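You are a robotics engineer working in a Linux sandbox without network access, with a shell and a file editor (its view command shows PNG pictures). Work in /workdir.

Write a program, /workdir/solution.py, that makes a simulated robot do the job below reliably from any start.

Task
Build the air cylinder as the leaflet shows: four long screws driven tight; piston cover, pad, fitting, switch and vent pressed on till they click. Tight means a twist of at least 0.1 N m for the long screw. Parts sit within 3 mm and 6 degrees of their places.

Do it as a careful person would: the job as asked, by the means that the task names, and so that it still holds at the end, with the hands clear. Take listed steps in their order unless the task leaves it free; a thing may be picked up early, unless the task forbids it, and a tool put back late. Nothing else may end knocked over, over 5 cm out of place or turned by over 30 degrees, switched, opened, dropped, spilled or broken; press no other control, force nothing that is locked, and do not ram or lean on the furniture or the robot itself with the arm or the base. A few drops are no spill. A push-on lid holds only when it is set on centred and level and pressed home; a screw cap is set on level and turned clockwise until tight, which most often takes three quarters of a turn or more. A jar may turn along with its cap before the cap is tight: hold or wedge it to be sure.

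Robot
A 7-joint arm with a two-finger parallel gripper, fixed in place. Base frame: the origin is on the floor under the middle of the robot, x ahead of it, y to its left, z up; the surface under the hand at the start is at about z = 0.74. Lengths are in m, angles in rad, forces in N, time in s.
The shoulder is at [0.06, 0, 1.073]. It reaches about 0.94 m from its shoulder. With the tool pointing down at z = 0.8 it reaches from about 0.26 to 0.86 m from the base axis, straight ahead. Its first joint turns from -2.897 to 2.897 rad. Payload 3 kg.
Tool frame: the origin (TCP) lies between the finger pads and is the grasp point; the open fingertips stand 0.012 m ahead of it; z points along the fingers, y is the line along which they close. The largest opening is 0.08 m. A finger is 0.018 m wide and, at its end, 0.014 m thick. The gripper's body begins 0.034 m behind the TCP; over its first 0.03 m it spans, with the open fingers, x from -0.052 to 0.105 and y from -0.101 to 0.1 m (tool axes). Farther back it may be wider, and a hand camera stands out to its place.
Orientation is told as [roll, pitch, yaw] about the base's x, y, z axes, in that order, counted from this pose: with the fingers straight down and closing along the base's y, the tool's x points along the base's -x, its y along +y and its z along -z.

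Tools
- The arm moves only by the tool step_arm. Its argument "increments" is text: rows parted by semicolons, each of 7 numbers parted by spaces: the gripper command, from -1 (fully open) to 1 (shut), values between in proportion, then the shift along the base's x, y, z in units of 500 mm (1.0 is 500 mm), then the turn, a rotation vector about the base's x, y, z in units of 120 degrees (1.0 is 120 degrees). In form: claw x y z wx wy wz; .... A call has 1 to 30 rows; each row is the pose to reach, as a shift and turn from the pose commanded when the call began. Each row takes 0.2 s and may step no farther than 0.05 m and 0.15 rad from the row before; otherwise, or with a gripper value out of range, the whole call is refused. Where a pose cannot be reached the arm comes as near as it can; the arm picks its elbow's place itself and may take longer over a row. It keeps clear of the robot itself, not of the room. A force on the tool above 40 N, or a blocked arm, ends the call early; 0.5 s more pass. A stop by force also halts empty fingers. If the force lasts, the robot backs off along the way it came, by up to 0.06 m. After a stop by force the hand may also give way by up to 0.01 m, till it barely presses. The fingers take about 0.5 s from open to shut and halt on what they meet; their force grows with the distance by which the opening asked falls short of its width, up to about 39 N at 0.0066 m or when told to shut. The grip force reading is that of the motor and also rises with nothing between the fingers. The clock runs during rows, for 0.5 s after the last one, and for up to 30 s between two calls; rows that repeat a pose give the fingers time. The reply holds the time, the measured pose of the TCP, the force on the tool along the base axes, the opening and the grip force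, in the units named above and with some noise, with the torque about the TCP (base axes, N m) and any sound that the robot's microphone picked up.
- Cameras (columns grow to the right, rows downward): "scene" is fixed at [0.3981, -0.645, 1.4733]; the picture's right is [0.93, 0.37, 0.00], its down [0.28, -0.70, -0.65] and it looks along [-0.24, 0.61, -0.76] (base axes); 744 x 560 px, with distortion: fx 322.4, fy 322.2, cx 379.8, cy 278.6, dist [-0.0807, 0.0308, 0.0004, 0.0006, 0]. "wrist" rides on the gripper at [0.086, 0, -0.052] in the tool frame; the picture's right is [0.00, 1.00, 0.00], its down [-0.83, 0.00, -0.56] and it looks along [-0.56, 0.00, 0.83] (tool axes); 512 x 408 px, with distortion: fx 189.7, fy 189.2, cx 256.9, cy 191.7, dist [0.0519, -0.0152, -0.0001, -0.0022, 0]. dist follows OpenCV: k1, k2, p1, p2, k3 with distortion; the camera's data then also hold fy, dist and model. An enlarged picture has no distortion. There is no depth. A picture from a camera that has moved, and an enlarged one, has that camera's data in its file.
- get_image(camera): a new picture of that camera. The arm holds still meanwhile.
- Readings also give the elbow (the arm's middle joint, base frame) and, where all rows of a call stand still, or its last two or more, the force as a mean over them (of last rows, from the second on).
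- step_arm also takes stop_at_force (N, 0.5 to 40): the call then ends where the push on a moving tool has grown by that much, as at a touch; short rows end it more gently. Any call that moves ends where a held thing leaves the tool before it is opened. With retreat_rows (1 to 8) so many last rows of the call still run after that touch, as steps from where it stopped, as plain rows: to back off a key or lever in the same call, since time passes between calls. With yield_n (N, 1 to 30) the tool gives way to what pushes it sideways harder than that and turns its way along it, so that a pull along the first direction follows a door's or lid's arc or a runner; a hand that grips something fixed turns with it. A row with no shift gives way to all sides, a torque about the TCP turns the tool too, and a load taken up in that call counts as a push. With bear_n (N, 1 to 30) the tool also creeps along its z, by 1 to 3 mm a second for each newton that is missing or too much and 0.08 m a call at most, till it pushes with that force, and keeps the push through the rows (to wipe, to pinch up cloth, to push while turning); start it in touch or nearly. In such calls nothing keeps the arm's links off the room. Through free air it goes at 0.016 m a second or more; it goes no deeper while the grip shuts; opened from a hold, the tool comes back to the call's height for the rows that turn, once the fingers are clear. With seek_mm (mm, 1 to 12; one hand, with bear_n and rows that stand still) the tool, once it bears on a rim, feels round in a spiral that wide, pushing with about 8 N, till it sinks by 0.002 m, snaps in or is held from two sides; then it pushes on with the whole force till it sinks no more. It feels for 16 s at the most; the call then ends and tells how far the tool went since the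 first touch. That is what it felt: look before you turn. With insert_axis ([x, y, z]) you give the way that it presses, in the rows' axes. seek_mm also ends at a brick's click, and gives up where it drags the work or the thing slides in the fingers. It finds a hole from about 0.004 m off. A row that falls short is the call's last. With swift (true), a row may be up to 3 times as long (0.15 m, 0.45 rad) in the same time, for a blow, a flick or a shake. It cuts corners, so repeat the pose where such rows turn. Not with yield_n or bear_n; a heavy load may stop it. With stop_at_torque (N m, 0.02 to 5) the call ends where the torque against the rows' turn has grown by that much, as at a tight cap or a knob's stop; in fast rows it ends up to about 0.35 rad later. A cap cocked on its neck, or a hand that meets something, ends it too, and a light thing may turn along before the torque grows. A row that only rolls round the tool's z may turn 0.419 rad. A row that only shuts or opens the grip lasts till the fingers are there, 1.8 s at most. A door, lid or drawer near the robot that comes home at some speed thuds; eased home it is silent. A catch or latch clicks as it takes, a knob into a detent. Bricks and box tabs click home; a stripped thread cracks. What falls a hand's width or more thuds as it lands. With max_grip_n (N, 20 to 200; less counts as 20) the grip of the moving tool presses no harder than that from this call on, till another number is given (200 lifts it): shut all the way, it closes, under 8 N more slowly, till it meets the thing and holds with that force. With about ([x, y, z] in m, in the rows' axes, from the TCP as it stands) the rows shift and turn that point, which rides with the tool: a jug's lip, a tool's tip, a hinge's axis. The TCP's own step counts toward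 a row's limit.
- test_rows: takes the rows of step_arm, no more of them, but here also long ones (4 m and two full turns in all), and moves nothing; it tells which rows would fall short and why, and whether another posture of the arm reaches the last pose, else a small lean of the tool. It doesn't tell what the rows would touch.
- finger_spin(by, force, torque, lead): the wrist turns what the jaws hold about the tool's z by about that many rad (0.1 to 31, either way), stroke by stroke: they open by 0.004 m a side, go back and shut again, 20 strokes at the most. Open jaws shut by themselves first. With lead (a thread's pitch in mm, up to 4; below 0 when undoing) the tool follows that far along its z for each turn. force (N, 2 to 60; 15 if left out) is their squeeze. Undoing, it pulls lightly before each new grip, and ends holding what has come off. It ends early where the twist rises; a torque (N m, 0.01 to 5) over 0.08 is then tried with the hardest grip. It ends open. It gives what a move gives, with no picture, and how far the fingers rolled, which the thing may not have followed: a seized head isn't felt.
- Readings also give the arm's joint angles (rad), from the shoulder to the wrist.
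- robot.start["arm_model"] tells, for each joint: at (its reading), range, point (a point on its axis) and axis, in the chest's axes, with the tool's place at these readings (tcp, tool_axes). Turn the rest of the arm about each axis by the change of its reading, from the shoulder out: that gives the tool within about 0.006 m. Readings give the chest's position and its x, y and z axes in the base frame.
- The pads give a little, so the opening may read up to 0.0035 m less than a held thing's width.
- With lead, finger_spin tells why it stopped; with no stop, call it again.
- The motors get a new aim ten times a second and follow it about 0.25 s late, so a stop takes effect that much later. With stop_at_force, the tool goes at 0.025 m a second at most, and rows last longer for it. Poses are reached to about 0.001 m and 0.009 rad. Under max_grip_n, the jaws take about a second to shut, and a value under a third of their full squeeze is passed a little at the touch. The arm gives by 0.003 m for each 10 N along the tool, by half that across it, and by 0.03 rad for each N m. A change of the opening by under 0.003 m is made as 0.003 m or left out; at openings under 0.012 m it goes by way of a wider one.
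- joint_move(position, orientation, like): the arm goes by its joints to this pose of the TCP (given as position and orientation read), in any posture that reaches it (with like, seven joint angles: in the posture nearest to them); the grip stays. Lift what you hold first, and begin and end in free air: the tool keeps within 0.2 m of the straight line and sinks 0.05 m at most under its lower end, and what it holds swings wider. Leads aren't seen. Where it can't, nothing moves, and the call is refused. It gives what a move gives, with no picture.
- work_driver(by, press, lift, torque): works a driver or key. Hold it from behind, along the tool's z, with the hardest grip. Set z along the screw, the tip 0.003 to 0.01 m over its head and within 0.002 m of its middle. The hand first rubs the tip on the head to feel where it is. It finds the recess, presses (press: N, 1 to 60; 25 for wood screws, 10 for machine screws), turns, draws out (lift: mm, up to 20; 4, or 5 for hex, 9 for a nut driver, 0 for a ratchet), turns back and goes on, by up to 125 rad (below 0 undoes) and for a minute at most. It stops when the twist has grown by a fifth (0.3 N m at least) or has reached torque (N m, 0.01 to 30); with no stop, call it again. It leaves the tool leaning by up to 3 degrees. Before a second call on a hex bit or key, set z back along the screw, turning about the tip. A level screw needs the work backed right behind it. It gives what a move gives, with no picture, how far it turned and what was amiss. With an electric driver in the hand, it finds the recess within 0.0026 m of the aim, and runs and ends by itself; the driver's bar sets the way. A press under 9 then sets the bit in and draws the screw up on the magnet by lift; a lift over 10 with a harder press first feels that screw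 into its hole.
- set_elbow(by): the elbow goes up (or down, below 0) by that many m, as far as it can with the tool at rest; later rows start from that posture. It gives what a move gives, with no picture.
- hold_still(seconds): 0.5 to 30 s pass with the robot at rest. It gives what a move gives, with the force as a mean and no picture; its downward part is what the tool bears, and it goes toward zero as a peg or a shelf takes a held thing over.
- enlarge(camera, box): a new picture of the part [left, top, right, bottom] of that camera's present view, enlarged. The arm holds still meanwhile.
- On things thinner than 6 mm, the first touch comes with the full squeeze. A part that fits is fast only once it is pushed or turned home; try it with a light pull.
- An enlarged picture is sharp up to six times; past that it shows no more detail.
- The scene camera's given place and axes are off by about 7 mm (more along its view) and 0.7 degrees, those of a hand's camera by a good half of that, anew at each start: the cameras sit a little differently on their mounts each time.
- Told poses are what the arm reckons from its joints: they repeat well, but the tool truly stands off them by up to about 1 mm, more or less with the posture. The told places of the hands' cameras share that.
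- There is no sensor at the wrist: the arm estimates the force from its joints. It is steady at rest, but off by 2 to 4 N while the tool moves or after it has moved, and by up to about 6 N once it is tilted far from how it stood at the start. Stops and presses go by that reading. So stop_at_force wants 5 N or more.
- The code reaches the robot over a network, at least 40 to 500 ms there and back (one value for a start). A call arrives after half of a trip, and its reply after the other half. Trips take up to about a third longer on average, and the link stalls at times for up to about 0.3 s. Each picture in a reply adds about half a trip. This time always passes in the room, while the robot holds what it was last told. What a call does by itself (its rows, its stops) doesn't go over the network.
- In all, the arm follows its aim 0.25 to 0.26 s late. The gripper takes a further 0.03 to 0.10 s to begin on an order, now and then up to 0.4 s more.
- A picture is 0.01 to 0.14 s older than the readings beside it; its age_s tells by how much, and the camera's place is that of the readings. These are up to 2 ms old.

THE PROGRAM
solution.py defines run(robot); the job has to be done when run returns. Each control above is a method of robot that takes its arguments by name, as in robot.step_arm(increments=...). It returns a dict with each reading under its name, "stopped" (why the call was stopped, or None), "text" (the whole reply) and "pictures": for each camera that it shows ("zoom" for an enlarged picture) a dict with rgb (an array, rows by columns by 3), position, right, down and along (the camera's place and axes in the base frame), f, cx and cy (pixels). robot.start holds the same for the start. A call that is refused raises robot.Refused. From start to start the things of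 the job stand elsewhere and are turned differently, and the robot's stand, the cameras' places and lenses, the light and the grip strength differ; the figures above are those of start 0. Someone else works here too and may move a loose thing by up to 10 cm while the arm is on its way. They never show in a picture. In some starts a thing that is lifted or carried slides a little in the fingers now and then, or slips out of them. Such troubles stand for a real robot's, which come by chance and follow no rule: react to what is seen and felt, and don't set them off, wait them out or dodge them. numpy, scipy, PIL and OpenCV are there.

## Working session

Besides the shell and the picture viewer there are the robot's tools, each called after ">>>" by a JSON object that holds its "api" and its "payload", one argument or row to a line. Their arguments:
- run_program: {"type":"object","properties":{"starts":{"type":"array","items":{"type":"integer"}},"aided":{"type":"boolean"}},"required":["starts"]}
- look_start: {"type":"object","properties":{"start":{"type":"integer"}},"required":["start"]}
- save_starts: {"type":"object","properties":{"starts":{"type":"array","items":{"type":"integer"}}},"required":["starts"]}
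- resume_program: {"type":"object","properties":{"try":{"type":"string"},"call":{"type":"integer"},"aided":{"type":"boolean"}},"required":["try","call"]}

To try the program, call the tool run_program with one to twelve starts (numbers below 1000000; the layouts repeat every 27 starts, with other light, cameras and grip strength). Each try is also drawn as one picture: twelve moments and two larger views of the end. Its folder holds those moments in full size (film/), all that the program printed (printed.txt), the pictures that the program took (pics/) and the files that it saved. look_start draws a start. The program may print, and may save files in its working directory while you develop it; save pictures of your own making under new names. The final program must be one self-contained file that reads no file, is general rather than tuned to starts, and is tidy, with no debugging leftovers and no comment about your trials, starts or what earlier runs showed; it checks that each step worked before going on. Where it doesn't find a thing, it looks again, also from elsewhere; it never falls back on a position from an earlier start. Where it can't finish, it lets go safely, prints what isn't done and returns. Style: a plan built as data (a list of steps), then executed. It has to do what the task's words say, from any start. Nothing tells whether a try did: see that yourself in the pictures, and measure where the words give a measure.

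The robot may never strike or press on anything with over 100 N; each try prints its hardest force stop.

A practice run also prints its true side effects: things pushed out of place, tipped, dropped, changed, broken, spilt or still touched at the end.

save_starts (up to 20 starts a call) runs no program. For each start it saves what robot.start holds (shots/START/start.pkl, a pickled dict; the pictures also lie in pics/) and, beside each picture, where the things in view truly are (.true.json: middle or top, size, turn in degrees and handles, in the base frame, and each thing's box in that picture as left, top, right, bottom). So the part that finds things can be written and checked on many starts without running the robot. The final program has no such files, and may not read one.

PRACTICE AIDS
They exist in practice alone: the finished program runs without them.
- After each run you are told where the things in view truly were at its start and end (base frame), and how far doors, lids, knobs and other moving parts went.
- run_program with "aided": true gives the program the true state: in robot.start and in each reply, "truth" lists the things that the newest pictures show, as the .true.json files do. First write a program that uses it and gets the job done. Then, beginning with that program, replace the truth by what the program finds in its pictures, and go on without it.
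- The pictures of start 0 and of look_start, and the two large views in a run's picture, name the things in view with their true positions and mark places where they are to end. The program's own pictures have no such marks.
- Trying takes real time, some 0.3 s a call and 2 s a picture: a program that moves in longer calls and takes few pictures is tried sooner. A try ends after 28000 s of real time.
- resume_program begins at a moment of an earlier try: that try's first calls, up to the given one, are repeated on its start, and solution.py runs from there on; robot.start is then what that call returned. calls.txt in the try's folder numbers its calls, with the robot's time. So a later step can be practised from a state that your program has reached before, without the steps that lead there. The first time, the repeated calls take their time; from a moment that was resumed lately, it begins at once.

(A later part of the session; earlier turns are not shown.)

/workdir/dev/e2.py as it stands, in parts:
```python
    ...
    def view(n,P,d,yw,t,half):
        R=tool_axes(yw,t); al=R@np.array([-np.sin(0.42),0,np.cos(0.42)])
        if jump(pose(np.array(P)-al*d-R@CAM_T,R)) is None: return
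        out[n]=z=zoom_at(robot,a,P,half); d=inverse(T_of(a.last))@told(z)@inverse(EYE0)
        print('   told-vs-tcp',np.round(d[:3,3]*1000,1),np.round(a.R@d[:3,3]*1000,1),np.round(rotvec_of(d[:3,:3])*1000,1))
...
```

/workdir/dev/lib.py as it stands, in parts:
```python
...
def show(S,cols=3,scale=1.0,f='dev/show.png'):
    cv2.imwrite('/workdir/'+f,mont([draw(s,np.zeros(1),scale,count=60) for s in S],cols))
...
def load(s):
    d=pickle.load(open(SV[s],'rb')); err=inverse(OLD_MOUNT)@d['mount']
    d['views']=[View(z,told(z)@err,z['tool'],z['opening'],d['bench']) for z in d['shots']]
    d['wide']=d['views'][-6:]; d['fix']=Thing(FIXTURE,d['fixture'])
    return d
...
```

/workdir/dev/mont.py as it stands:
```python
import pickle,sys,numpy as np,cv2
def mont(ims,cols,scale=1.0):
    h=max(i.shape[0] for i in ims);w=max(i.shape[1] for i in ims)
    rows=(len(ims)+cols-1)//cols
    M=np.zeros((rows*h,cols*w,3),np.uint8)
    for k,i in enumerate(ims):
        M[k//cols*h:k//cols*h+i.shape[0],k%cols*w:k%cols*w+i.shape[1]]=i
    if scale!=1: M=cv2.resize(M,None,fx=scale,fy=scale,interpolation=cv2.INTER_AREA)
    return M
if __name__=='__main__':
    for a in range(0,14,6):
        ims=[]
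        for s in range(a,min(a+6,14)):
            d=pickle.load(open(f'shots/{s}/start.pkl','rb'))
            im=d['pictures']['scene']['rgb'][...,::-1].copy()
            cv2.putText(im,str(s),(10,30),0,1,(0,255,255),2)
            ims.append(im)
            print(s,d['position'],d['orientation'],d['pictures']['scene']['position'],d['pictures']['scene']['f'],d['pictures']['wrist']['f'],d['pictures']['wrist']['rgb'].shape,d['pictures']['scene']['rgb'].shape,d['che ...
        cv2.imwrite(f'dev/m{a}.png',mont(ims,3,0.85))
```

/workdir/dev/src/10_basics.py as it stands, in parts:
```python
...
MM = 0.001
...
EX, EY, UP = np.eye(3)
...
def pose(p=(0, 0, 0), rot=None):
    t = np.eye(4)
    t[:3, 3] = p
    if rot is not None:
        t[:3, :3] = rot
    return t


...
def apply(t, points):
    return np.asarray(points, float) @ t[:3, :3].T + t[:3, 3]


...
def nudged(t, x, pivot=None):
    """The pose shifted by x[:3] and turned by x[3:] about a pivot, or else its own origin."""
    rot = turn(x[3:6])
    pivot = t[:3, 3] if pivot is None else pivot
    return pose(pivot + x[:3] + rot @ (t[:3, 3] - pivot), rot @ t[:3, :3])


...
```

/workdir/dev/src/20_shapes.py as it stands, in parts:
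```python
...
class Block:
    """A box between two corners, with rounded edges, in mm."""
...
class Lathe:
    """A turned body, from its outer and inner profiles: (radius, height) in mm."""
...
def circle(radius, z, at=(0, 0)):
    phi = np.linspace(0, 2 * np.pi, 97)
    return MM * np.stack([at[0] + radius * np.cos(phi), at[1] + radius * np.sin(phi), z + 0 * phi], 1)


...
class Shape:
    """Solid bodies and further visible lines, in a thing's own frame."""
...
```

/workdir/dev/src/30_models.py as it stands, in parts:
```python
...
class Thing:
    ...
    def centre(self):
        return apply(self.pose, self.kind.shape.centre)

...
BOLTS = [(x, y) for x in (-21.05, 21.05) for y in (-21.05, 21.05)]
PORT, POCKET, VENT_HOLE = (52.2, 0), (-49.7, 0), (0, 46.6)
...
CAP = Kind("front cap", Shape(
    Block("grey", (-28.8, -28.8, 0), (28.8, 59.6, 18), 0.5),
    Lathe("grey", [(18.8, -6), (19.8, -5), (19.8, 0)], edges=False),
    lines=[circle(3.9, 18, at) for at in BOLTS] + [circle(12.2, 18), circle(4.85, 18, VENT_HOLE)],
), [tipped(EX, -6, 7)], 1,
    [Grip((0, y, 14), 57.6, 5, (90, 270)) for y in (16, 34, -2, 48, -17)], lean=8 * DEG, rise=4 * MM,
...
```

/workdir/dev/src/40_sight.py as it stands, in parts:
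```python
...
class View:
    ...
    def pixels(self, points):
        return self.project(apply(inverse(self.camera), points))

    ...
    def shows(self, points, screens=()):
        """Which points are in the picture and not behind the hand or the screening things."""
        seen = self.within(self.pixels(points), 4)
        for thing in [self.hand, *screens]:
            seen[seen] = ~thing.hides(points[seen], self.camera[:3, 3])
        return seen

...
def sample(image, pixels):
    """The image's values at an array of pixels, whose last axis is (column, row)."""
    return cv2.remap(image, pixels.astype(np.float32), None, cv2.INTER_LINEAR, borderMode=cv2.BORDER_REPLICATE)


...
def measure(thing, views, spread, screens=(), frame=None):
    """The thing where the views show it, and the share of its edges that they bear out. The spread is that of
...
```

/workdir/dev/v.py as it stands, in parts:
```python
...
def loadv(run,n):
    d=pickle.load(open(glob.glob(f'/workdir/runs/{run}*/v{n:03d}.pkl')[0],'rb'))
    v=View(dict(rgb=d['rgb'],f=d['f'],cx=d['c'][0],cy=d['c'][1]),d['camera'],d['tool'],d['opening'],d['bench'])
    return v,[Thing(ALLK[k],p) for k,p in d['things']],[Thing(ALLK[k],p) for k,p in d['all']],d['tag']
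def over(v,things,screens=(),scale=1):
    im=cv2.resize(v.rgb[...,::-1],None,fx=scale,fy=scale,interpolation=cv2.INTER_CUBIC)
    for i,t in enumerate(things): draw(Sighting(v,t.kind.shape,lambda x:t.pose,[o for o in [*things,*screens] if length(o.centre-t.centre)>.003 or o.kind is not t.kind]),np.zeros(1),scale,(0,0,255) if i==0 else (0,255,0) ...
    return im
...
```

```bash
cd /workdir; cat dev/v.py dev/lib.py dev/st.py; cat dev/p1.py
```

```text
"""v.py RUN n n n ... -> montage of noted views with overlays"""
from lib import *
def loadv(run,n):
    d=pickle.load(open(glob.glob(f'/workdir/runs/{run}*/v{n:03d}.pkl')[0],'rb'))
    v=View(dict(rgb=d['rgb'],f=d['f'],cx=d['c'][0],cy=d['c'][1]),d['camera'],d['tool'],d['opening'],d['bench'])
    return v,[Thing(ALLK[k],p) for k,p in d['things']],[Thing(ALLK[k],p) for k,p in d['all']],d['tag']
def over(v,things,screens=(),scale=1):
    im=cv2.resize(v.rgb[...,::-1],None,fx=scale,fy=scale,interpolation=cv2.INTER_CUBIC)
    for i,t in enumerate(things): draw(Sighting(v,t.kind.shape,lambda x:t.pose,[o for o in [*things,*screens] if length(o.centre-t.centre)>.003 or o.kind is not t.kind]),np.zeros(1),scale,(0,0,255) if i==0 else (0,255,0),im,40)
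    return im
if __name__=='__main__':
    ims=[]
    for n in sys.argv[2:]:
        v,th,al,tag=loadv(sys.argv[1],int(n)); im=over(v,th,al); cv2.putText(im,f'{n} {tag}',(4,16),0,.5,(0,255,255),1); ims.append(im)
    cv2.imwrite('/workdir/dev/show.png',mont(ims,min(len(ims),3 if len(ims)!=4 else 2)))
import glob,pickle,sys,time
for f in sorted(glob.glob('/workdir/dev/src/*.py')): exec(compile(open(f).read(),f,'exec'))
from mont import mont
def NOTE(*a,**k): pass
EYE0=pose([0.0864,0,-0.052],np.stack([EY,np.cross([-0.5615,0,0.8275],EY),[-0.5615,0,0.8275]],1))
def told(z): return pose(z['position'],Rotation.from_matrix(np.stack([z['right'],z['down'],z['along']],1)).as_matrix())
def draw(s,x,scale=1,col=(0,0,255),im=None,count=25):
    if im is None: im=cv2.resize(s.view.rgb[...,::-1],None,fx=scale,fy=scale,interpolation=cv2.INTER_CUBIC)
    px,n,m=s.edges(x,count)
    for p in (px+0.5)*scale-0.5: 
        q=tuple(np.round(p).astype(int)); 
        if 0<=q[0]<im.shape[1] and 0<=q[1]<im.shape[0]: im[q[1],q[0]]=col
    return im
def line_res(sights,x,width=1.5):
    """per line mean residual solved as radial / z offsets (mm)"""
    shape=sights[0].shape; keep=shape.lines; sol=shape.solids
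    for k,l in enumerate(keep):
        A=[];b=[];w=[]
        for s in sights:
            t=s.place(x); eye=inverse(t)[:3,3]
            if len(l)==2: P=np.linspace(l[0],l[1],42)[1:-1]; W=np.tile(unit(l[1]-l[0]),(40,1))
            else: P=l[:-1]; W=unit(np.roll(P,-1,0)-np.roll(P,1,0))
            ok=~shape.hides(P,eye)&s.view.within(s.view.project(apply(t,P)),5)
            for sh,wh in s.screens: ok&=~sh.hides(apply(inverse(wh)@t,P),inverse(wh)[:3,3])
            P=P[ok];W=W[ok]
            if len(P)<3: continue
            pr=lambda Q:s.view.project(apply(t,Q))
            px=pr(P); n=unit(pr(P+W*1e-4)-px)[:,::-1]*[1,-1]
            o,wt=nearest_edges(s.view,px,n,width)
            D=[EX,EY,UP]+([np.cross(W,UP)] if len(l)>2 else [])
            A.append(np.stack([((pr(P+d*1e-5)-px)*n).sum(1)*100 for d in D],1)); b.append(o); w.append(wt)
        if not A: continue
        A=np.vstack(A);b=np.concatenate(b);w=np.concatenate(w); st=np.zeros(A.shape[1])
        for _ in range(6):
            tr=w/(1+((b-A@st)/1.0)**2)**2; st=np.linalg.solve((A.T*tr)@A+np.eye(len(st))*2,(A.T*tr)@b)
        desc=f'line {np.round(l[0]/MM,1)}->{np.round(l[1]/MM,1)}' if len(l)==2 else f'circ c{np.round(l[:-1].mean(0)/MM,1)} r{length(l[0]-l[:-1].mean(0))/MM:.2f}'
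        print(desc,'n',len(b),'sup %.2f'%tr.mean(),'d',np.round(st,2))
np.set_printoptions(suppress=True,linewidth=200,precision=4)
def fit_dims(build,dims,items,widths=(4,3,2,1.5,1.2,1,1),prior=3.0,verbose=True,fixed=()):
    """items: list of (view, place(y)->pose in camera, screens); y shared unknown vector with spread"""
    (items,spread)=items; names=[n for n in dims if n not in fixed]; dims=dict(dims); d0=dict(dims); spread=np.array(spread,float); y=np.zeros(len(spread))
    def mk(dd):
        global SKIN_STEP
        SKIN_STEP=0.03
        try: return build(**dd)
        finally: SKIN_STEP=0.004
    def pts(shape,eye,counts=None,step=0.0006):
        L=shape.lines+[l for so in shape.solids for l in so.outline(eye)]; P=[];W=[];C=[]
        if counts is not None and len(counts)!=len(L): return None
        for k,l in enumerate(L):
            run=np.r_[0,np.cumsum(np.linalg.norm(np.diff(l,axis=0),axis=1))]+1e-12*np.arange(len(l))
            c=counts[k] if counts else max(2,min(80,round(run[-1]/step))); at=(np.arange(c)+.5)/c*run[-1]
            P.append(np.stack([np.interp(at,run,l[:,j]) for j in range(3)],1)); W.append(unit(np.diff(l,axis=0))[np.clip(np.searchsorted(run,at)-1,0,len(l)-2)]); C.append(c)
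        return np.vstack(P),np.vstack(W),C
    for width in widths:
        shape=mk(dims); alts=[mk({**dims,n:dims[n]+0.01}) for n in names]
        A=[];b=[];w=[]
        for v,place,screens in items:
            t=place(y); eye=inverse(t)[:3,3]; P,W,C=pts(shape,eye)
            ok=~shape.hides(P,eye)&v.within(v.project(apply(t,P)),5)
            for sh,wh in screens: ok&=~sh.hides(apply(inverse(wh)@t,P),inverse(wh)[:3,3])
            if ok.sum()<3: continue
            px=v.project(apply(t,P[ok])); n=unit(v.project(apply(t,P[ok]+W[ok]*1e-4))-px)[:,::-1]*[1,-1]
            o,wt=nearest_edges(v,px,n,width)
            cols=[]
            for a in alts:
                q=pts(a,eye,C); cols.append(((v.project(apply(t,q[0][ok]))-px)*n).sum(1)/0.01*prior if q else 0*o)
            cols+=[((v.project(apply(place(y+1e-5*e),P[ok]))-px)*n).sum(1)/1e-5*s for e,s in zip(np.eye(len(y)),spread)]
            A.append(np.stack(cols,1));b.append(o);w.append(wt)
        A=np.vstack(A);b=np.concatenate(b);w=np.concatenate(w); st=np.zeros(A.shape[1])
        cur=np.r_[[(dims[n]-d0[n])/prior for n in names],y/spread]
        for _ in range(4):
            tr=w/(1+((b-A@st)/width)**2)**2; Hm=(A.T*tr*.1)@A+np.eye(len(st)); st=np.linalg.solve(Hm,(A.T*tr*.1)@b-cur)
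        for k,n in enumerate(names): dims[n]+=st[k]*prior
        y=y+st[len(names):]*spread
    sd=np.sqrt(np.diag(np.linalg.inv(Hm)))
    if verbose: print('sup %.2f'%tr.mean(),' '.join(f'{n}={dims[n]:.2f}({sd[k]*prior:.2f})' for k,n in enumerate(names)),'| y',np.round(y[:12]*1000,2))
    shape=build(**dims)
    return dims,y,[Sighting(v,shape,lambda x,p=place:p(y),sc) for v,place,sc in items]
def show(S,cols=3,scale=1.0,f='dev/show.png'):
    cv2.imwrite('/workdir/'+f,mont([draw(s,np.zeros(1),scale,count=60) for s in S],cols))
KN={'piston rod':ROD,'piston seal':SEAL,'magnet ring':MAGNET,'return spring':SPRING,'bumper ring':BUMPER,'barrel gasket':GASKET,'cylinder barrel':BARREL,'front cap':CAP,'rod bush':BUSH,'piston cover':COVER,'stopper pad':PAD,'air fitting':FITTING,'vent filter':VENT,'piston switch':SWITCH,'long screw':SCREW,'wiper ring':WIPER}
OLD_MOUNT=pose([0.0864,0,-0.052],Camera.AXES)
SV={int(f.split('start')[1].split('/')[0]):f for f in sorted(glob.glob('/workdir/runs/01[457]_*/sv.pkl'))}
def load(s):
    d=pickle.load(open(SV[s],'rb')); err=inverse(OLD_MOUNT)@d['mount']
    d['views']=[View(z,told(z)@err,z['tool'],z['opening'],d['bench']) for z in d['shots']]
    d['wide']=d['views'][-6:]; d['fix']=Thing(FIXTURE,d['fixture'])
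    return d
def overlay(v,things,scale=1,col=(0,0,255)):
    im=cv2.resize(v.rgb[...,::-1],None,fx=scale,fy=scale,interpolation=cv2.INTER_CUBIC)
    for t in things: draw(Sighting(v,t.kind.shape,lambda x:t.pose),np.zeros(1),scale,col,im,40)
    return im
ALLK={k.name:k for k in globals().copy().values() if isinstance(k,Kind)}
def found(s): return [Thing(ALLK[n],p) for n,p in pickle.load(open(f'/workdir/dev/found/{s}.pkl','rb'))]
def true_things(d,screens):
    out=[]
    for t in d['truth']:
        k=KN[t['name']]
        if k is SCREW or k is SWITCH: continue
        rest=k.rests[-1] if t['tilt']>45 else k.rests[0]
        c=[]
        for y in (np.arange(4)*90 if t['tilt']>45 or k is CAP else [0]):
            T=pose(rot=turn(UP*(t['yaw']+y)*DEG))@rest; T=shifted(T,t['centre']-apply(T,k.shape.centre)); th=Thing(k,T)
            th,s=measure(th,d['wide'],resting_spread(k,1.5*MM),screens); p=PaintTest(th,d['wide'],screens).scores([th.pose])[0]; th.sp=(s,p); c.append((s*p,th))
        th=max(c,key=lambda a:a[0])[1]
        if not any(o.kind is k and length(o.centre-th.centre)<.01 for o in out): out.append(th)
    return out
"""offline loader of saved states, and a top-down plot"""
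from lib import *
def state(run,n):
    d=pickle.load(open(f'/workdir/runs/{run}/state{n:02d}.pkl','rb'))
    class R: start=d['start']; Refused=Exception
    job=Job(R()); sv=job.surveyor; cam=sv.camera
    job.things+=[Thing(ALLK[k],p) for k,p in d['things']]; sv.built.extend(job.things[i] for i in d['built']); sv.fixture=sv.built[0]; sv.outline=d['outline']
    cam.told_mount,cam.error,cam.bench=d['told_mount'],d['error'],d['bench']
    return job
def plot(job,centre=None,span=0.7,extra=(),f='/workdir/dev/show.png'):
    F=job.surveyor.fixture.pose; B=inverse(F); c=np.array([0,.08,0]) if centre is None else apply(B,centre)
    W=1200; s=W/(2*span); H=700; im=np.full((H,W,3),255,np.uint8)
    px=lambda P:np.c_[W/2+(apply(B,P)[:,0]-c[0])*s,H/2-(apply(B,P)[:,1]-c[1])*s].astype(int)
    pts=np.vstack([t.skin for t in job.things]+list(extra)); o=np.argsort(pts[:,2]); pts=pts[o]
    col=cv2.applyColorMap(np.clip((pts[:,2]-BENCH_Z)/0.12*255,0,255).astype(np.uint8)[:,None],cv2.COLORMAP_JET)[:,0]
    for p,k in zip(px(pts),col): cv2.circle(im,tuple(p),max(1,int(s*0.002)),tuple(map(int,k)),-1)
    for t in job.things: cv2.putText(im,t.kind.name,tuple(px(t.centre[None])[0]),0,.45,(0,0,0),1)
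    cv2.polylines(im,[px(np.c_[job.surveyor.outline,np.full(len(job.surveyor.outline),BENCH_Z)])],True,(0,0,0))
    cv2.circle(im,tuple(px(job.arm.chain.shoulder[None])[0]),8,(0,0,255),-1)
    for r in (.3,.75,.85): cv2.circle(im,tuple(px(job.arm.chain.shoulder[None])[0]),int(r*s),(150,150,255),1)
    cv2.imwrite(f,im)
import json
from PIL import Image
def zoom(run,n,job,opening=0.08):
    z=json.load(open(f'/workdir/runs/{run}/pics/{n:03d}_zoom.json')); z['rgb']=np.array(Image.open(f'/workdir/runs/{run}/pics/{n:03d}_zoom.png').convert('RGB'))
    cam=job.surveyor.camera; t=told_pose(z)
    return View(z,t@cam.error,t@inverse(cam.told_mount),opening,cam.bench)
def zooms(run): return sorted(int(os.path.basename(f)[:3]) for f in glob.glob(f'/workdir/runs/{run}/pics/*_zoom.png'))
import os
from lib import *
import lib, traceback
from multiprocessing import Pool
TT=pickle.load(open('dev/found/true.pkl','rb'))
tilt=lambda T:round(np.arctan2(T[2,0],-T[2,2])/DEG)
def setup(s):
    d=pickle.load(open(SV[s],'rb'))
    class R: start={**d['start'],'pictures':{'wrist':{'position':np.array(d['start']['position'])+[-.086,0,.052]}}}
    job=Job(R()); job.things+= [t for t in found(s) if t.kind not in LOOSE and t.kind is not GASKET]+[Thing(ALLK[n],p) for n,p in TT[s]]
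    job.surveyor.fixture=job.things[0]; job.surveyor.built=[job.things[0]]
    job.surveyor.outline=apply(job.things[0].pose, [[-.6,-.19,0],[.6,-.19,0],[.6,.41,0],[-.6,.41,0]])[:, :2].astype(np.float32)
    return job
def work(s):
    job=setup(s); out=[]; t0=time.time(); pl=job.planner
    class H:
        def take(h,x): h.x=x
        def lay_down(h,st):
            x=h.x; old=x.thing.centre; x.thing.pose=shifted(st.tool,-UP*st.fall)@x.grasp.hold
            out.append('[aside %s %.1f/%.1f by %d]'%(x.thing.kind.name,x.pick.cost,x.place.cost,length(x.thing.centre-old)/MM))
        def drag(h,x):
            old=copy(x.thing); x.thing.pose=x.pick.tool@x.path[-1]@inverse(x.pick.tool)@old.pose
            out.append('[DRAG %s %.1f op%d t%d by %s tw %d]'%(old.kind.name,x.pick.cost,x.pick.opening/MM,tilt(x.pick.tool),np.round(job.frame()[:3,:3].T@(x.thing.centre-old.centre)/MM)[:2],wrap(x.thing.yaw-old.yaw)/DEG))
    job.hand=H()
    try:
        ClearWays().run(job); out.append('(%.0fs)'%(time.time()-t0))
        for step in PLAN:
            if isinstance(step,Put):
                k=step.kind; seat=step.seat(job); t1=time.time()
                if not job.parts(k,seat): out.append('(no %s)'%k.name); job.things.append(Thing(k,seat.poses[0])); job.surveyor.built.append(job.things[-1]); continue
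                x=job.clear_way(k,seat) or out.append('tight') or pl.best_transfer(job.parts(k,seat),seat,job.things,CLEARANCES)
                if x:
                    t=x.thing
                    if '-v' in sys.argv or x.pick.cost>3 or x.place.cost>5.5 or time.time()-t1>6: out.append('%s %.1f/%.1f t%d/%d f%d %.0fs'%(k.name[-6:],x.pick.cost,x.place.cost,tilt(x.pick.tool),tilt(x.place.tool),x.place.fall/MM,time.time()-t1))
                else: t=job.parts(k,seat)[0]; out.append('**%s NONE'%k.name)
                t.pose=seat.poses[0]; job.surveyor.built.append(t)
                if not pl.pushing(t,step.astride*MM,job.things,0.0):
                    r=job.untangler.push_remedy(t,step.astride*MM,0.0); s2=pl.pushing(t,step.astride*MM,job.things,0.015)
                    out.append('**nopush %s slack:%s remedy:%s'%(k.name,bool(s2),r and r.thing.kind.name))
        st=Drive(BOLTS[0]); over=job.frame()@pose(np.r_[BOLTS[0],164]*MM)
        x=pl.best_transfer(job.surveyor.loose(DRIVER),Seat([over@s for s in spins_of(12)],0.0),job.things,CLEARANCES)
        out.append('driver %.1f t%d'%(x.pick.cost,tilt(x.pick.tool)) if x else '**driver NONE')
    except Exception: out.append(traceback.format_exc())
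    return '%d %.0fs '%(s,time.time()-t0)+'; '.join(out)
if __name__=='__main__':
    cv2.setNumThreads(1)
    with Pool(2) as p:
        for o in p.imap(work,[int(a) for a in sys.argv[1:] if a!='-v'] or sorted(SV)): print(o,flush=True)
```

```bash
cd /workdir; sed -n 36,62p runs/034_start186/log.txt | cut -c1-200; grep -n "passed its limit" runs/034_start186/replies.txt | head -2; n=$(grep -n "passed its limit" runs/034_start186/replies.txt | head -1 | cut -d: -f1); sed -n "$((n-62)),$((n+40))p" runs/034_start186/replies.txt | grep -v 'elbow\|chest\|joints allow\|joint angles' | tr '\n' ' ' | sed 's/--- /\n/g' | cut -c1-420
```

```text
  78.3 rehearsed rod cost=[0.01 0.02]
  78.3 rehearsed seal cost=[0.01 3.35]
  78.3 rehearsed magnet cost=[0.02 3.11]
  78.3 rehearsed seal cost=[0.27 2.84]
  78.3 rehearsed piston cover cost=[0.01 2.60]
  78.3 rehearsed spring cost=[0.78 1.96]
  78.3 rehearsed bumper cost=[0.16 1.49]
  78.3 rehearsed barrel cost=[0.06 1.41]
  78.3 making room for front cap 
  78.3 Drag front cap cost=0.16 opening=31.68 tilt=0.00
  94.7   confirm front cap score=0.37 shift=[0.10 0.08 -0.05]
  96.8   confirm front cap score=0.42 shift=[0.38 -0.33 -0.32] #2
 100.2    step_arm: stopped=stopped in row 4: the force on the tool passed its limit at  F=[-0.80 1.10 -0.10] 
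 104.1 bearing force=[-3.60 -0.80 8.80]
 107.7 dragged front cap height=-0.64 push=7.20 force=[1.50 -3.10 7.90] went=[-33.00 59.80 -0.10]
 109.2   confirm front cap score=0.49 shift=[0.18 -0.27 0.21]
 109.2 rehearsed front cap cost=[0.47 0.01]
 109.2 rehearsed long screw cost=[0.07 1.23]
 109.2 rehearsed long screw cost=[0.07 1.19]
 109.2 rehearsed long screw cost=[0.07 1.20]
 109.2 rehearsed long screw cost=[0.00 1.21]
 109.2 rehearsed bush cost=[0.29 0.86]
 109.2 rehearsed wiper cost=[0.15 0.79]
 109.2 rehearsed pad cost=[0.01 0.01]
 109.2 rehearsed vent cost=[1.50 1.14]
 109.2 == STATE 2 call 47 real 353: put the gasket in its place
 109.2 rehearsed gasket cost=[0.94 0.77]
346:stopped in row 4: the force on the tool passed its limit at 40 N (the readings are from after the stop); the commanded pose is now the measured one
grip_force: 0.0 
35 joint_move position=[0.5888801439725793, 0.3570268664562335, 0.9519991849520573] orientation=[-9.553911348159083e-06, -2.3877606483146963e-06, 1.9198621774869014] like=[0.5937137481386066, 0.39506491012435124, 0.00014102505502907063, 1.84630795811432, -9.851223223593332e-05, 0.900402090245067, -1.3259599169876042] clock: 94.7 position: [0.5891, 0.3569, 0.9515] orientation: [0.0, -0.004, 1.914] ft_force: [-1.4, 2.1
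36 enlarge camera=wrist box=[125, 10, 384, 216] 2.02 times; it has an f, cx and cy of its own 
37 step_arm  clock: 96.8 position: [0.5889, 0.3563, 0.8182] orientation: [-0.002, 0.011, 1.913] ft_force: [-0.5, 1.8, 2.4] moment: [-0.17, -0.22, -0.17] gripper_width: 0.0322 grip_force: 0.1 
38 enlarge camera=wrist box=[171, 124, 350, 267] 2.88 times; it has an f, cx and cy of its own 
39 step_arm  clock: 98.6 position: [0.589, 0.356, 0.7879] orientation: [-0.002, -0.003, 1.923] ft_force: [-0.7, -0.2, 1.2] moment: [-0.13, -0.06, -0.08] gripper_width: 0.0322 grip_force: 0.2 
40 step_arm stop_at_force=6 clock: 100.2 position: [0.5884, 0.3555, 0.7764] orientation: [0.0, -0.002, 1.923] ft_force: [-0.8, 1.1, -0.1] moment: [-0.27, -0.19, -0.03] gripper_width: 0.0322 grip_force: 0.0 stops so far: 1, the hardest at 40 N stopped in row 4: the force on the tool passed its limit at 40 N (the readings are from after the stop); the commanded pose is now the measured one 
41 step_arm  clock: 101.2 position: [0.5885, 0.3556, 0.7763] orientation: [0.0, -0.002, 1.923] ft_force: [-1.1, 0.7, 2.1] moment: [-0.32, -0.11, -0.03] gripper_width: 0.0322 grip_force: 0.2 stops so far: 1, the hardest at 40 N 
42 step_arm  clock: 102.1 position: [0.5886, 0.3556, 0.7763] orientation: [0.0, -0.002, 1.923] ft_force: [-1.8, 0.5, 4.4] moment: [-0.35, -0.13, -0.02] gripper_width: 0.0322 grip_force: 0.7 stops so far: 1, the hardest at 40 N 
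43 step_arm  clock: 103.1 position: [0.5886, 0.3556, 0.7763] orientation: [0.0, -0.002, 1.923] ft_force: [-3.0, -0.4, 6.7] moment: [-0.36, -0.13, -0.04] gripper_width: 0.0322 grip_force: 0.8 
```

```bash
cd /workdir; export OMP_NUM_THREADS=1 OPENBLAS_NUM_THREADS=1; cp -r dev/src dev/src_bak3; cat > dev/c1.py <<'E'
from v import *
import lib
from multiprocessing import Pool
def variant(name):
    under=[circle(3.9,0,at) for at in BOLTS]+[circle(18.8,-6),circle(12.2,-6)]
    top=[circle(3.9, 18, at) for at in BOLTS] + [circle(12.2, 18), circle(4.85, 18, VENT_HOLE)]
    sh=Shape(Block("grey", (-28.8, -28.8, 0), (28.8, 59.6, 18), 0.5),Lathe("grey", [(18.8, -6), (19.8, -5), (19.8, 0)], edges=False),lines=top+(under if name else []))
    return replace(CAP,shape=sh)
K=variant(1)
mid=np.array([0,15.4,9])*MM
TW=[pose()]+[nudged(pose(),np.r_[0,0,0,ax*np.pi],mid) for ax in (UP,EY,EX)]
def work(f):
    d=pickle.load(open(f,'rb'))
    if not d['things'] or d['things'][0][0]!='front cap' or 'locate' in d['tag']: return None
    run=f.split('/')[-2]; n=int(f[-7:-4]); v,th,al,tag=loadv(run,n)
    scr=[t for t in al if t.kind is not CAP] if 'confirm' in tag else th[1:]
    out=[]
    for tw in TW:
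        t,s=measure(Thing(K,th[0].pose@tw),[v],[1.5*MM,1.5*MM,2*MM,.04,.04,.03],scr); out.append(s)
    return f'{run}:{n} {tag.strip()[:8]} up={th[0].pose[2,2]:.2f} '+' '.join('%.2f'%s for s in out)+('  <<<' if np.argmax(out) else '')+('  close' if abs(out[0]-max(out[1:]))<.05 else '')
if __name__=='__main__':
    cv2.setNumThreads(1)
    with Pool(2) as p:
        for o in p.imap(work,sorted(glob.glob('/workdir/runs/03[0-4]*/v*.pkl'))):
            if o: print(o,flush=True)
E
cd dev; time python3 c1.py
```

```text
030_start30:2 confirm  up=1.00 0.58 0.49 0.47 0.42
030_start30:79 confirm  up=1.00 0.55 0.41 0.43 0.31
030_start30:80 aim up=1.00 0.66 0.73 0.23 0.64  <<<
030_start30:81 aim up=1.00 0.67 0.72 0.62 0.64  <<<
030_start30:82 aim up=1.00 0.63 0.69 0.45 0.65  <<<
030_start54:47 confirm  up=0.99 0.54 0.39 0.36 0.33
030_start54:48 aim up=1.00 0.64 0.53 0.51 0.46
030_start54:49 aim up=1.00 0.66 0.54 0.53 0.48
032_start125:50 confirm  up=1.00 0.62 0.48 0.49 0.43
032_start125:51 aim up=1.00 0.56 0.47 0.45 0.42
032_start125:52 aim up=1.00 0.55 0.48 0.46 0.42
032_start31:15 confirm  up=0.99 0.63 0.39 0.49 0.41
032_start31:18 confirm  up=1.00 0.50 0.42 0.38 0.34
032_start31:21 confirm  up=1.00 0.49 0.40 0.36 0.36
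032_start31:24 confirm  up=1.00 0.55 0.37 0.38 0.32
032_start31:27 confirm  up=1.00 0.53 0.36 0.43 0.32
032_start59:50 confirm  up=1.00 0.63 0.48 0.46 0.35
032_start59:51 aim up=1.00 0.58 0.53 0.48 0.43
032_start59:52 aim up=1.00 0.61 0.54 0.50 0.49
032_start63:1 confirm  up=1.00 0.62 0.45 0.47 0.39
032_start63:46 confirm  up=1.00 0.56 0.39 0.41 0.37
032_start63:47 aim up=1.00 0.56 0.41 0.39 0.36
032_start63:48 aim up=1.00 0.63 0.45 0.51 0.42
032_start69:45 confirm  up=1.00 0.52 0.39 0.43 0.35
032_start69:46 aim up=1.00 0.69 0.37 0.37 0.32
032_start69:47 aim up=1.00 0.71 0.48 0.51 0.42
032_start97:1 confirm  up=0.99 0.60 0.45 0.49 0.42
032_start97:7 confirm  up=1.00 0.63 0.49 0.52 0.42
033_start137:48 confirm  up=0.99 0.40 0.34 0.39 0.32  close
033_start137:49 aim up=1.00 0.45 0.37 0.38 0.30
033_start137:50 aim up=1.00 0.73 0.44 0.54 0.35
033_start139:49 confirm  up=0.99 0.59 0.44 0.45 0.41
033_start139:50 aim up=1.00 0.49 0.53 0.48 0.48  <<<  close
033_start139:51 aim up=1.00 0.55 0.53 0.51 0.44  close
033_start142:45 confirm  up=0.96 0.57 0.44 0.44 0.36
033_start142:46 aim up=1.00 0.48 0.49 0.39 0.44  <<<  close
033_start142:47 aim up=1.00 0.54 0.49 0.45 0.45  close
033_start145:47 confirm  up=1.00 0.57 0.47 0.42 0.38
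033_start145:48 aim up=1.00 0.57 0.52 0.49 0.48
033_start145:49 aim up=1.00 0.53 0.52 0.46 0.48  close
033_start147:48 confirm  up=1.00 0.56 0.35 0.42 0.32
033_start147:49 aim up=1.00 0.53 0.50 0.46 0.46  close
033_start147:50 aim up=1.00 0.55 0.50 0.49 0.44  close
033_start150:45 confirm  up=1.00 0.48 0.38 0.39 0.35
033_start150:46 aim up=1.00 0.62 0.38 0.37 0.34
033_start150:47 aim up=1.00 0.67 0.49 0.49 0.42
033_start151:1 confirm  up=0.99 0.60 0.46 0.48 0.41
033_start151:7 confirm  up=1.00 0.62 0.47 0.49 0.40
033_start151:49 confirm  up=1.00 0.66 0.47 0.50 0.40
033_start151:50 aim up=0.99 0.74 0.79 0.72 0.69  <<<
033_start151:51 aim up=1.00 0.71 0.76 0.62 0.65  <<<
033_start151:52 aim up=1.00 0.69 0.75 0.67 0.68  <<<
033_start154:2 confirm  up=0.99 0.58 0.45 0.46 0.39
033_start154:47 confirm  up=1.00 0.57 0.37 0.41 0.31
033_start154:48 aim up=1.00 0.57 0.49 0.45 0.43
033_start154:49 aim up=1.00 0.55 0.46 0.45 0.41
033_start156:47 confirm  up=0.99 0.59 0.49 0.48 0.43
033_start156:48 aim up=1.00 0.61 0.51 0.51 0.49
033_start156:49 aim up=1.00 0.59 0.49 0.51 0.53
033_start157:2 confirm  up=0.99 0.66 0.45 0.46 0.38
034_start139:49 confirm  up=0.99 0.57 0.47 0.47 0.42
034_start139:50 aim up=1.00 0.52 0.48 0.45 0.45  close
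034_start139:51 aim up=1.00 0.51 0.55 0.51 0.51  <<<  close
034_start149:47 confirm  up=0.98 0.61 0.34 0.45 0.39
034_start149:48 aim up=1.00 0.64 0.53 0.50 0.46
034_start149:49 aim up=1.00 0.62 0.51 0.50 0.45
034_start153:48 confirm  up=0.99 0.66 0.45 0.50 0.40
034_start153:49 aim up=1.00 0.59 0.42 0.45 0.29
034_start153:50 aim up=1.00 0.65 0.42 0.48 0.37
034_start157:46 confirm  up=0.99 0.50 0.61 0.44 0.48  <<<
034_start157:47 aim up=1.00 0.47 0.57 0.39 0.46  <<<
034_start157:48 aim up=1.00 0.34 0.38 0.26 0.35  <<<  close
034_start157:51 confirm  up=0.96 0.60 0.47 0.47 0.40
034_start157:52 aim up=1.00 0.60 0.39 0.41 0.34
034_start157:53 aim up=1.00 0.67 0.42 0.47 0.33
034_start157:56 confirm  up=-1.00 0.53 0.37 0.54 0.45  <<<  close
034_start157:57 confirm  up=-0.00 0.68 0.54 0.53 0.46
034_start157:58 aim up=1.00 0.60 0.43 0.43 0.37
034_start157:59 aim up=1.00 0.61 0.47 0.44 0.37
034_start157:62 confirm  up=-1.00 0.38 0.55 0.43 0.56  <<<
034_start157:63 confirm  up=-1.00 0.38 0.59 0.45 0.56  <<<
034_start157:64 confirm  up=-1.00 0.44 0.58 0.48 0.52  <<<
034_start157:65 confirm  up=-1.00 0.43 0.57 0.48 0.58  <<<
034_start157:66 confirm  up=-1.00 0.43 0.58 0.48 0.59  <<<
034_start157:67 confirm  up=-1.00 0.42 0.59 0.49 0.60  <<<
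034_start157:68 confirm  up=-1.00 0.53 0.66 0.60 0.62  <<<
034_start157:69 confirm  up=-1.00 0.42 0.58 0.48 0.59  <<<
034_start157:70 confirm  up=-1.00 0.42 0.59 0.48 0.53  <<<
034_start157:71 confirm  up=-1.00 0.44 0.60 0.51 0.60  <<<
034_start157:72 confirm  up=-1.00 0.44 0.58 0.48 0.58  <<<
034_start157:73 confirm  up=-1.00 0.53 0.66 0.59 0.62  <<<
034_start157:74 confirm  up=-1.00 0.37 0.56 0.44 0.51  <<<
034_start157:75 confirm  up=-1.00 0.43 0.60 0.49 0.58  <<<
034_start157:76 confirm  up=-1.00 0.39 0.57 0.45 0.55  <<<
034_start157:77 confirm  up=-1.00 0.39 0.57 0.44 0.51  <<<
034_start157:78 confirm  up=-1.00 0.55 0.68 0.62 0.64  <<<
034_start157:79 confirm  up=-1.00 0.42 0.58 0.48 0.59  <<<
034_start157:80 confirm  up=-1.00 0.41 0.58 0.47 0.51  <<<
034_start157:81 confirm  up=-1.00 0.43 0.59 0.50 0.59  <<<
034_start157:82 confirm  up=-1.00 0.37 0.56 0.45 0.54  <<<
034_start157:83 confirm  up=-1.00 0.53 0.67 0.59 0.61  <<<
034_start157:84 confirm  up=-1.00 0.37 0.57 0.44 0.50  <<<
034_start157:85 confirm  up=-1.00 0.36 0.56 0.42 0.54  <<<
034_start157:86 confirm  up=-1.00 0.38 0.56 0.46 0.54  <<<
034_start157:87 confirm  up=-1.00 0.42 0.59 0.48 0.57  <<<
034_start157:88 confirm  up=-1.00 0.53 0.67 0.59 0.62  <<<
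034_start157:89 confirm  up=-1.00 0.41 0.60 0.48 0.59  <<<
034_start157:90 confirm  up=-1.00 0.42 0.60 0.48 0.57  <<<
034_start157:91 confirm  up=-1.00 0.44 0.57 0.47 0.52  <<<
034_start163:46 confirm  up=1.00 0.50 0.37 0.36 0.33
034_start163:47 aim up=1.00 0.51 0.47 0.40 0.38  close
034_start163:48 aim up=1.00 0.54 0.43 0.42 0.38
034_start168:46 confirm  up=0.98 0.59 0.42 0.46 0.38
034_start168:47 aim up=1.00 0.63 0.43 0.52 0.49
034_start168:48 aim up=1.00 0.65 0.52 0.52 0.48
034_start170:45 confirm  up=1.00 0.64 0.42 0.48 0.36
034_start170:46 aim up=1.00 0.71 0.38 0.38 0.34
034_start170:47 aim up=1.00 0.60 0.42 0.41 0.35
034_start173:50 confirm  up=0.99 0.59 0.41 0.39 0.28
034_start173:51 aim up=1.00 0.52 0.44 0.40 0.37
034_start173:52 aim up=1.00 0.67 0.47 0.49 0.40
034_start175:49 confirm  up=1.00 0.57 0.35 0.33 0.37
034_start175:50 aim up=1.00 0.65 0.47 0.44 0.37
034_start175:51 aim up=1.00 0.59 0.46 0.44 0.41
034_start185:47 confirm  up=1.00 0.54 0.39 0.41 0.34
034_start185:48 confirm  up=-1.00 0.35 0.51 0.41 0.48  <<<
034_start185:49 confirm  up=-1.00 0.51 0.42 0.53 0.47  <<<  close
034_start185:50 confirm  up=0.09 0.58 0.57 0.63 0.66  <<<
034_start185:51 aim up=1.00 0.67 0.56 0.73 0.78  <<<
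034_start185:52 aim up=0.99 0.66 0.67 0.69 0.74  <<<
034_start185:53 aim up=0.98 0.77 0.82 0.73 0.75  <<<
034_start185:54 confirm  up=0.05 0.12 0.11 0.14 0.10  <<<  close
034_start185:60 confirm  up=-0.13 0.14 0.12 0.15 0.13  <<<  close
034_start185:61 confirm  up=-0.08 0.14 0.13 0.12 0.12  close
034_start185:62 confirm  up=-0.34 0.24 0.28 0.21 0.30  <<<
034_start185:63 confirm  up=-0.09 0.13 0.11 0.10 0.12  close
034_start185:68 confirm  up=-0.99 0.10 0.13 0.12 0.13  <<<  close
034_start185:69 confirm  up=-0.08 0.14 0.13 0.14 0.12  close
034_start186:2 confirm  up=1.00 0.59 0.48 0.40 0.42
034_start186:47 confirm  up=1.00 0.53 0.46 0.44 0.40
034_start186:48 aim up=1.00 0.64 0.41 0.49 0.39
034_start186:49 aim up=1.00 0.62 0.39 0.47 0.37
034_start187:48 confirm  up=1.00 0.62 0.40 0.44 0.35
034_start187:49 aim up=1.00 0.68 0.57 0.54 0.49
034_start187:50 aim up=1.00 0.66 0.54 0.53 0.47
real	0m16.369s
user	0m25.670s
sys	0m2.405s
```

```bash
cd /workdir/dev; export OMP_NUM_THREADS=1 OPENBLAS_NUM_THREADS=1; cat > c2.py <<'E'
from c1 import *
ims=[]
for run,n,k in [('034_start185',48,1),('034_start185',49,0),('034_start157',56,0),('033_start137',48,0)]:
    v,th,al,tag=loadv(run,n)
    t,s=measure(Thing(K,th[0].pose@TW[k]),[v],[1.5*MM,1.5*MM,2*MM,.04,.04,.03])
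    im=over(v,[t],[],1.5); cv2.putText(im,f'{run}:{n} {s:.2f} z={t.centre[2]:.4f}',(4,16),0,.5,(0,255,255),1); ims.append(im)
cv2.imwrite('/workdir/dev/show.png',mont(ims,2))
E
python3 c2.py
```

```text
(no output)
```

View /workdir/dev/show.png

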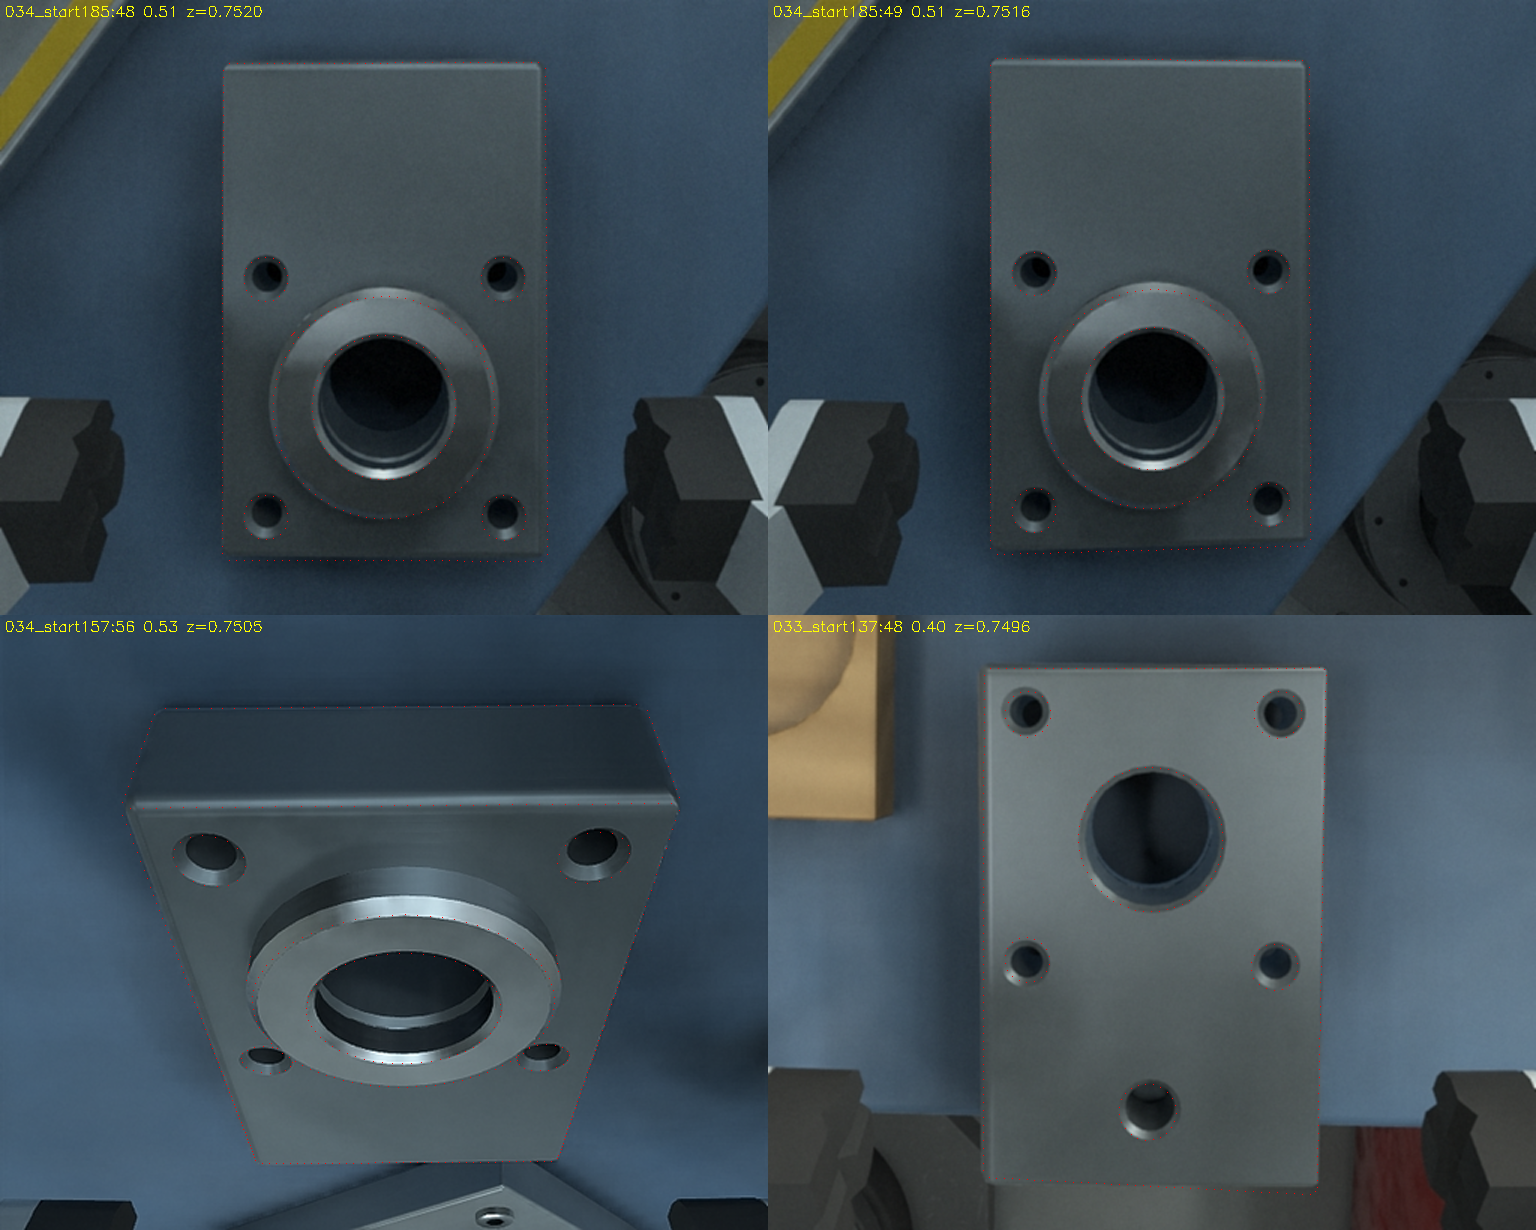

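```bash
cd /workdir/dev; export OMP_NUM_THREADS=1 OPENBLAS_NUM_THREADS=1; cat > c3.py <<'E'
from c1 import *
HOLES=[(*at,z,3) for at in BOLTS for z in (0,18)]+[(0,0,18,11),(0,0,-6,11),(*VENT_HOLE,18,4)]
def hole_score(thing,view,screens):
    score=0
    for x,y,z,r in HOLES:
        mouth,rim=(apply(thing.pose,circle(radius,z,(x,y))) for radius in (0.5*r,r+2.5))
        if view.shows(rim,[thing,*screens]).mean()>0.7:
            a,b=(np.median(sample(view.tones[...,1],view.pixels(p)[None])) for p in (mouth,rim))
            score+=np.clip(b-a,0,0.4)-0.2
    return score
def work(f):
    d=pickle.load(open(f,'rb'))
    if not d['things'] or d['things'][0][0]!='front cap' or 'locate' in d['tag']: return None
    run=f.split('/')[-2]; n=int(f[-7:-4]); v,th,al,tag=loadv(run,n)
    if '034_start157' in run and n>63: return None
    scr=[t for t in al if t.kind is not CAP] if 'confirm' in tag else th[1:]
    t0,s=measure(Thing(K,th[0].pose),[v],[1.5*MM,1.5*MM,2*MM,.04,.04,.03],scr)
    out=[hole_score(Thing(K,t0.pose@tw),v,scr) for tw in TW]
    return f'{run}:{n} {tag.strip()[:8]} up={th[0].pose[2,2]:.2f} '+' '.join('%.2f'%s for s in out)+('  <<<' if np.argmax(out) else '')+('  close' if abs(out[0]-max(out[1:]))<.1 else '')
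if __name__=='__main__':
    cv2.setNumThreads(1)
    with Pool(2) as p:
        for o in p.imap(work,sorted(glob.glob('/workdir/runs/03[0-4]*/v*.pkl'))):
            if o: print(o,flush=True)
E
python3 c3.py | grep -v " aim " ; python3 c3.py | grep " aim " | grep "<<<\|close"
```

```text
030_start30:2 confirm  up=1.00 1.20 -1.13 1.00 -0.89
030_start30:79 confirm  up=1.00 1.20 -1.18 0.21 -0.58
030_start54:47 confirm  up=0.99 1.20 -1.06 1.00 -0.83
032_start125:50 confirm  up=1.00 1.20 -1.13 0.93 -0.88
032_start31:15 confirm  up=0.99 1.20 -1.17 1.00 -0.97
032_start31:18 confirm  up=1.00 1.20 -1.18 1.00 -0.99
032_start31:21 confirm  up=1.00 1.20 -1.17 1.00 -0.91
032_start31:24 confirm  up=1.00 1.20 -1.18 1.00 -0.97
032_start31:27 confirm  up=1.00 1.20 -1.08 1.00 -0.89
032_start59:50 confirm  up=1.00 1.20 -1.13 1.00 -1.00
032_start63:1 confirm  up=1.00 1.20 -1.20 1.00 -1.00
032_start63:46 confirm  up=1.00 1.20 -1.12 1.00 -0.91
032_start69:45 confirm  up=1.00 1.20 -1.19 1.00 -0.99
032_start97:1 confirm  up=0.99 1.20 -1.19 0.96 -0.98
032_start97:7 confirm  up=1.00 1.20 -1.19 1.00 -0.98
033_start137:48 confirm  up=0.99 1.20 -1.20 1.00 -1.00
033_start139:49 confirm  up=0.99 1.14 -1.18 1.00 -0.96
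033_start142:45 confirm  up=0.96 1.20 -1.16 1.00 -0.97
033_start145:47 confirm  up=1.00 1.20 -1.17 1.00 -0.97
033_start147:48 confirm  up=1.00 1.20 -1.16 1.00 -0.95
033_start150:45 confirm  up=1.00 1.20 -1.18 1.00 -0.99
033_start151:1 confirm  up=0.99 1.20 -1.18 0.95 -0.98
033_start151:7 confirm  up=1.00 1.20 -1.18 0.97 -0.97
033_start151:49 confirm  up=1.00 1.07 -1.19 0.21 -0.57
033_start154:2 confirm  up=0.99 1.20 -1.17 0.87 -0.95
033_start154:47 confirm  up=1.00 1.20 -1.20 1.00 -0.99
033_start156:47 confirm  up=0.99 0.04 -1.18 -0.01 -0.60  close
033_start157:2 confirm  up=0.99 1.20 -1.17 1.00 -0.95
034_start139:49 confirm  up=0.99 1.20 -1.19 0.99 -0.96
034_start149:47 confirm  up=0.98 1.20 -1.17 1.00 -0.97
034_start153:48 confirm  up=0.99 1.20 -1.18 1.00 -0.98
034_start157:46 confirm  up=0.99 -1.18 1.20 -0.99 1.00  <<<
034_start157:51 confirm  up=0.96 1.20 -1.20 1.00 -1.00
034_start157:56 confirm  up=-1.00 1.00 -0.57 0.80 -1.17
034_start157:57 confirm  up=-0.00 0.85 -1.19 0.62 -0.99
034_start157:62 confirm  up=-1.00 -0.95 0.80 -1.15 0.69  <<<
034_start157:63 confirm  up=-1.00 -0.85 1.00 -0.73 0.86  <<<
034_start163:46 confirm  up=1.00 1.20 -1.16 1.00 -0.95
034_start168:46 confirm  up=0.98 1.20 -1.16 0.99 -0.94
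034_start170:45 confirm  up=1.00 1.20 -1.19 1.00 -1.00
034_start173:50 confirm  up=0.99 1.19 -1.17 1.00 -0.97
034_start175:49 confirm  up=1.00 1.20 -1.19 1.00 -0.60
034_start185:47 confirm  up=1.00 1.20 -1.20 1.00 -1.00
034_start185:48 confirm  up=-1.00 -0.86 1.00 -1.06 0.80  <<<
034_start185:49 confirm  up=-1.00 1.00 -0.89 0.80 -1.09
034_start185:50 confirm  up=0.09 -0.80 -0.79 -1.20 -1.19  <<<  close
034_start185:54 confirm  up=0.05 -0.35 -0.38 -0.16 -0.38  <<<
034_start185:60 confirm  up=-0.13 -0.76 -0.80 -1.13 -1.18  close
034_start185:61 confirm  up=-0.08 -0.59 -0.53 -0.39 -0.33  <<<
034_start185:62 confirm  up=-0.34 -0.40 0.00 -0.40 0.00  <<<
034_start185:63 confirm  up=-0.09 0.00 -0.40 0.00 -0.40  close
034_start185:68 confirm  up=-0.99 -0.78 -0.95 -0.98 -1.16
034_start185:69 confirm  up=-0.08 0.00 -0.40 0.00 -0.40  close
034_start186:2 confirm  up=1.00 1.12 -1.18 0.97 -0.98
034_start186:47 confirm  up=1.00 1.20 -1.17 1.00 -0.97
034_start187:48 confirm  up=1.00 1.20 -1.17 1.00 -0.97
030_start30:80 aim up=1.00 -1.13 -1.14 -0.78 -0.78  <<<
030_start30:81 aim up=1.00 -1.18 -1.16 -0.80 -0.78  <<<
030_start30:82 aim up=1.00 -0.98 -0.96 -0.80 -0.77  <<<
032_start63:47 aim up=1.00 0.80 -1.14 0.77 -0.96  close
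033_start151:50 aim up=0.99 -1.13 -1.15 -0.78 -0.80  <<<
033_start151:51 aim up=1.00 -1.15 -1.20 -0.80 -0.80  <<<
033_start151:52 aim up=1.00 -0.97 -1.00 -0.78 -0.80  <<<
033_start156:48 aim up=1.00 -0.60 -1.17 -0.30 -0.60  <<<
033_start156:49 aim up=1.00 0.33 -0.96 0.44 -0.39  <<<
034_start153:49 aim up=1.00 0.95 -1.19 0.95 -0.98  <<<  close
034_start153:50 aim up=1.00 0.88 -1.18 0.97 -0.98  <<<  close
034_start157:47 aim up=1.00 -1.18 1.20 -0.98 0.74  <<<
034_start157:48 aim up=1.00 -1.05 -1.03 -0.93 -0.82  <<<
034_start175:50 aim up=1.00 -0.08 -1.19 -0.12 -0.27  close
034_start185:52 aim up=0.99 -0.78 -0.80 -0.98 -0.99  close
034_start185:53 aim up=0.98 -1.15 -1.16 -0.76 -0.76  <<<
034_start186:48 aim up=1.00 0.80 -1.17 0.84 -0.98  <<<  close
```

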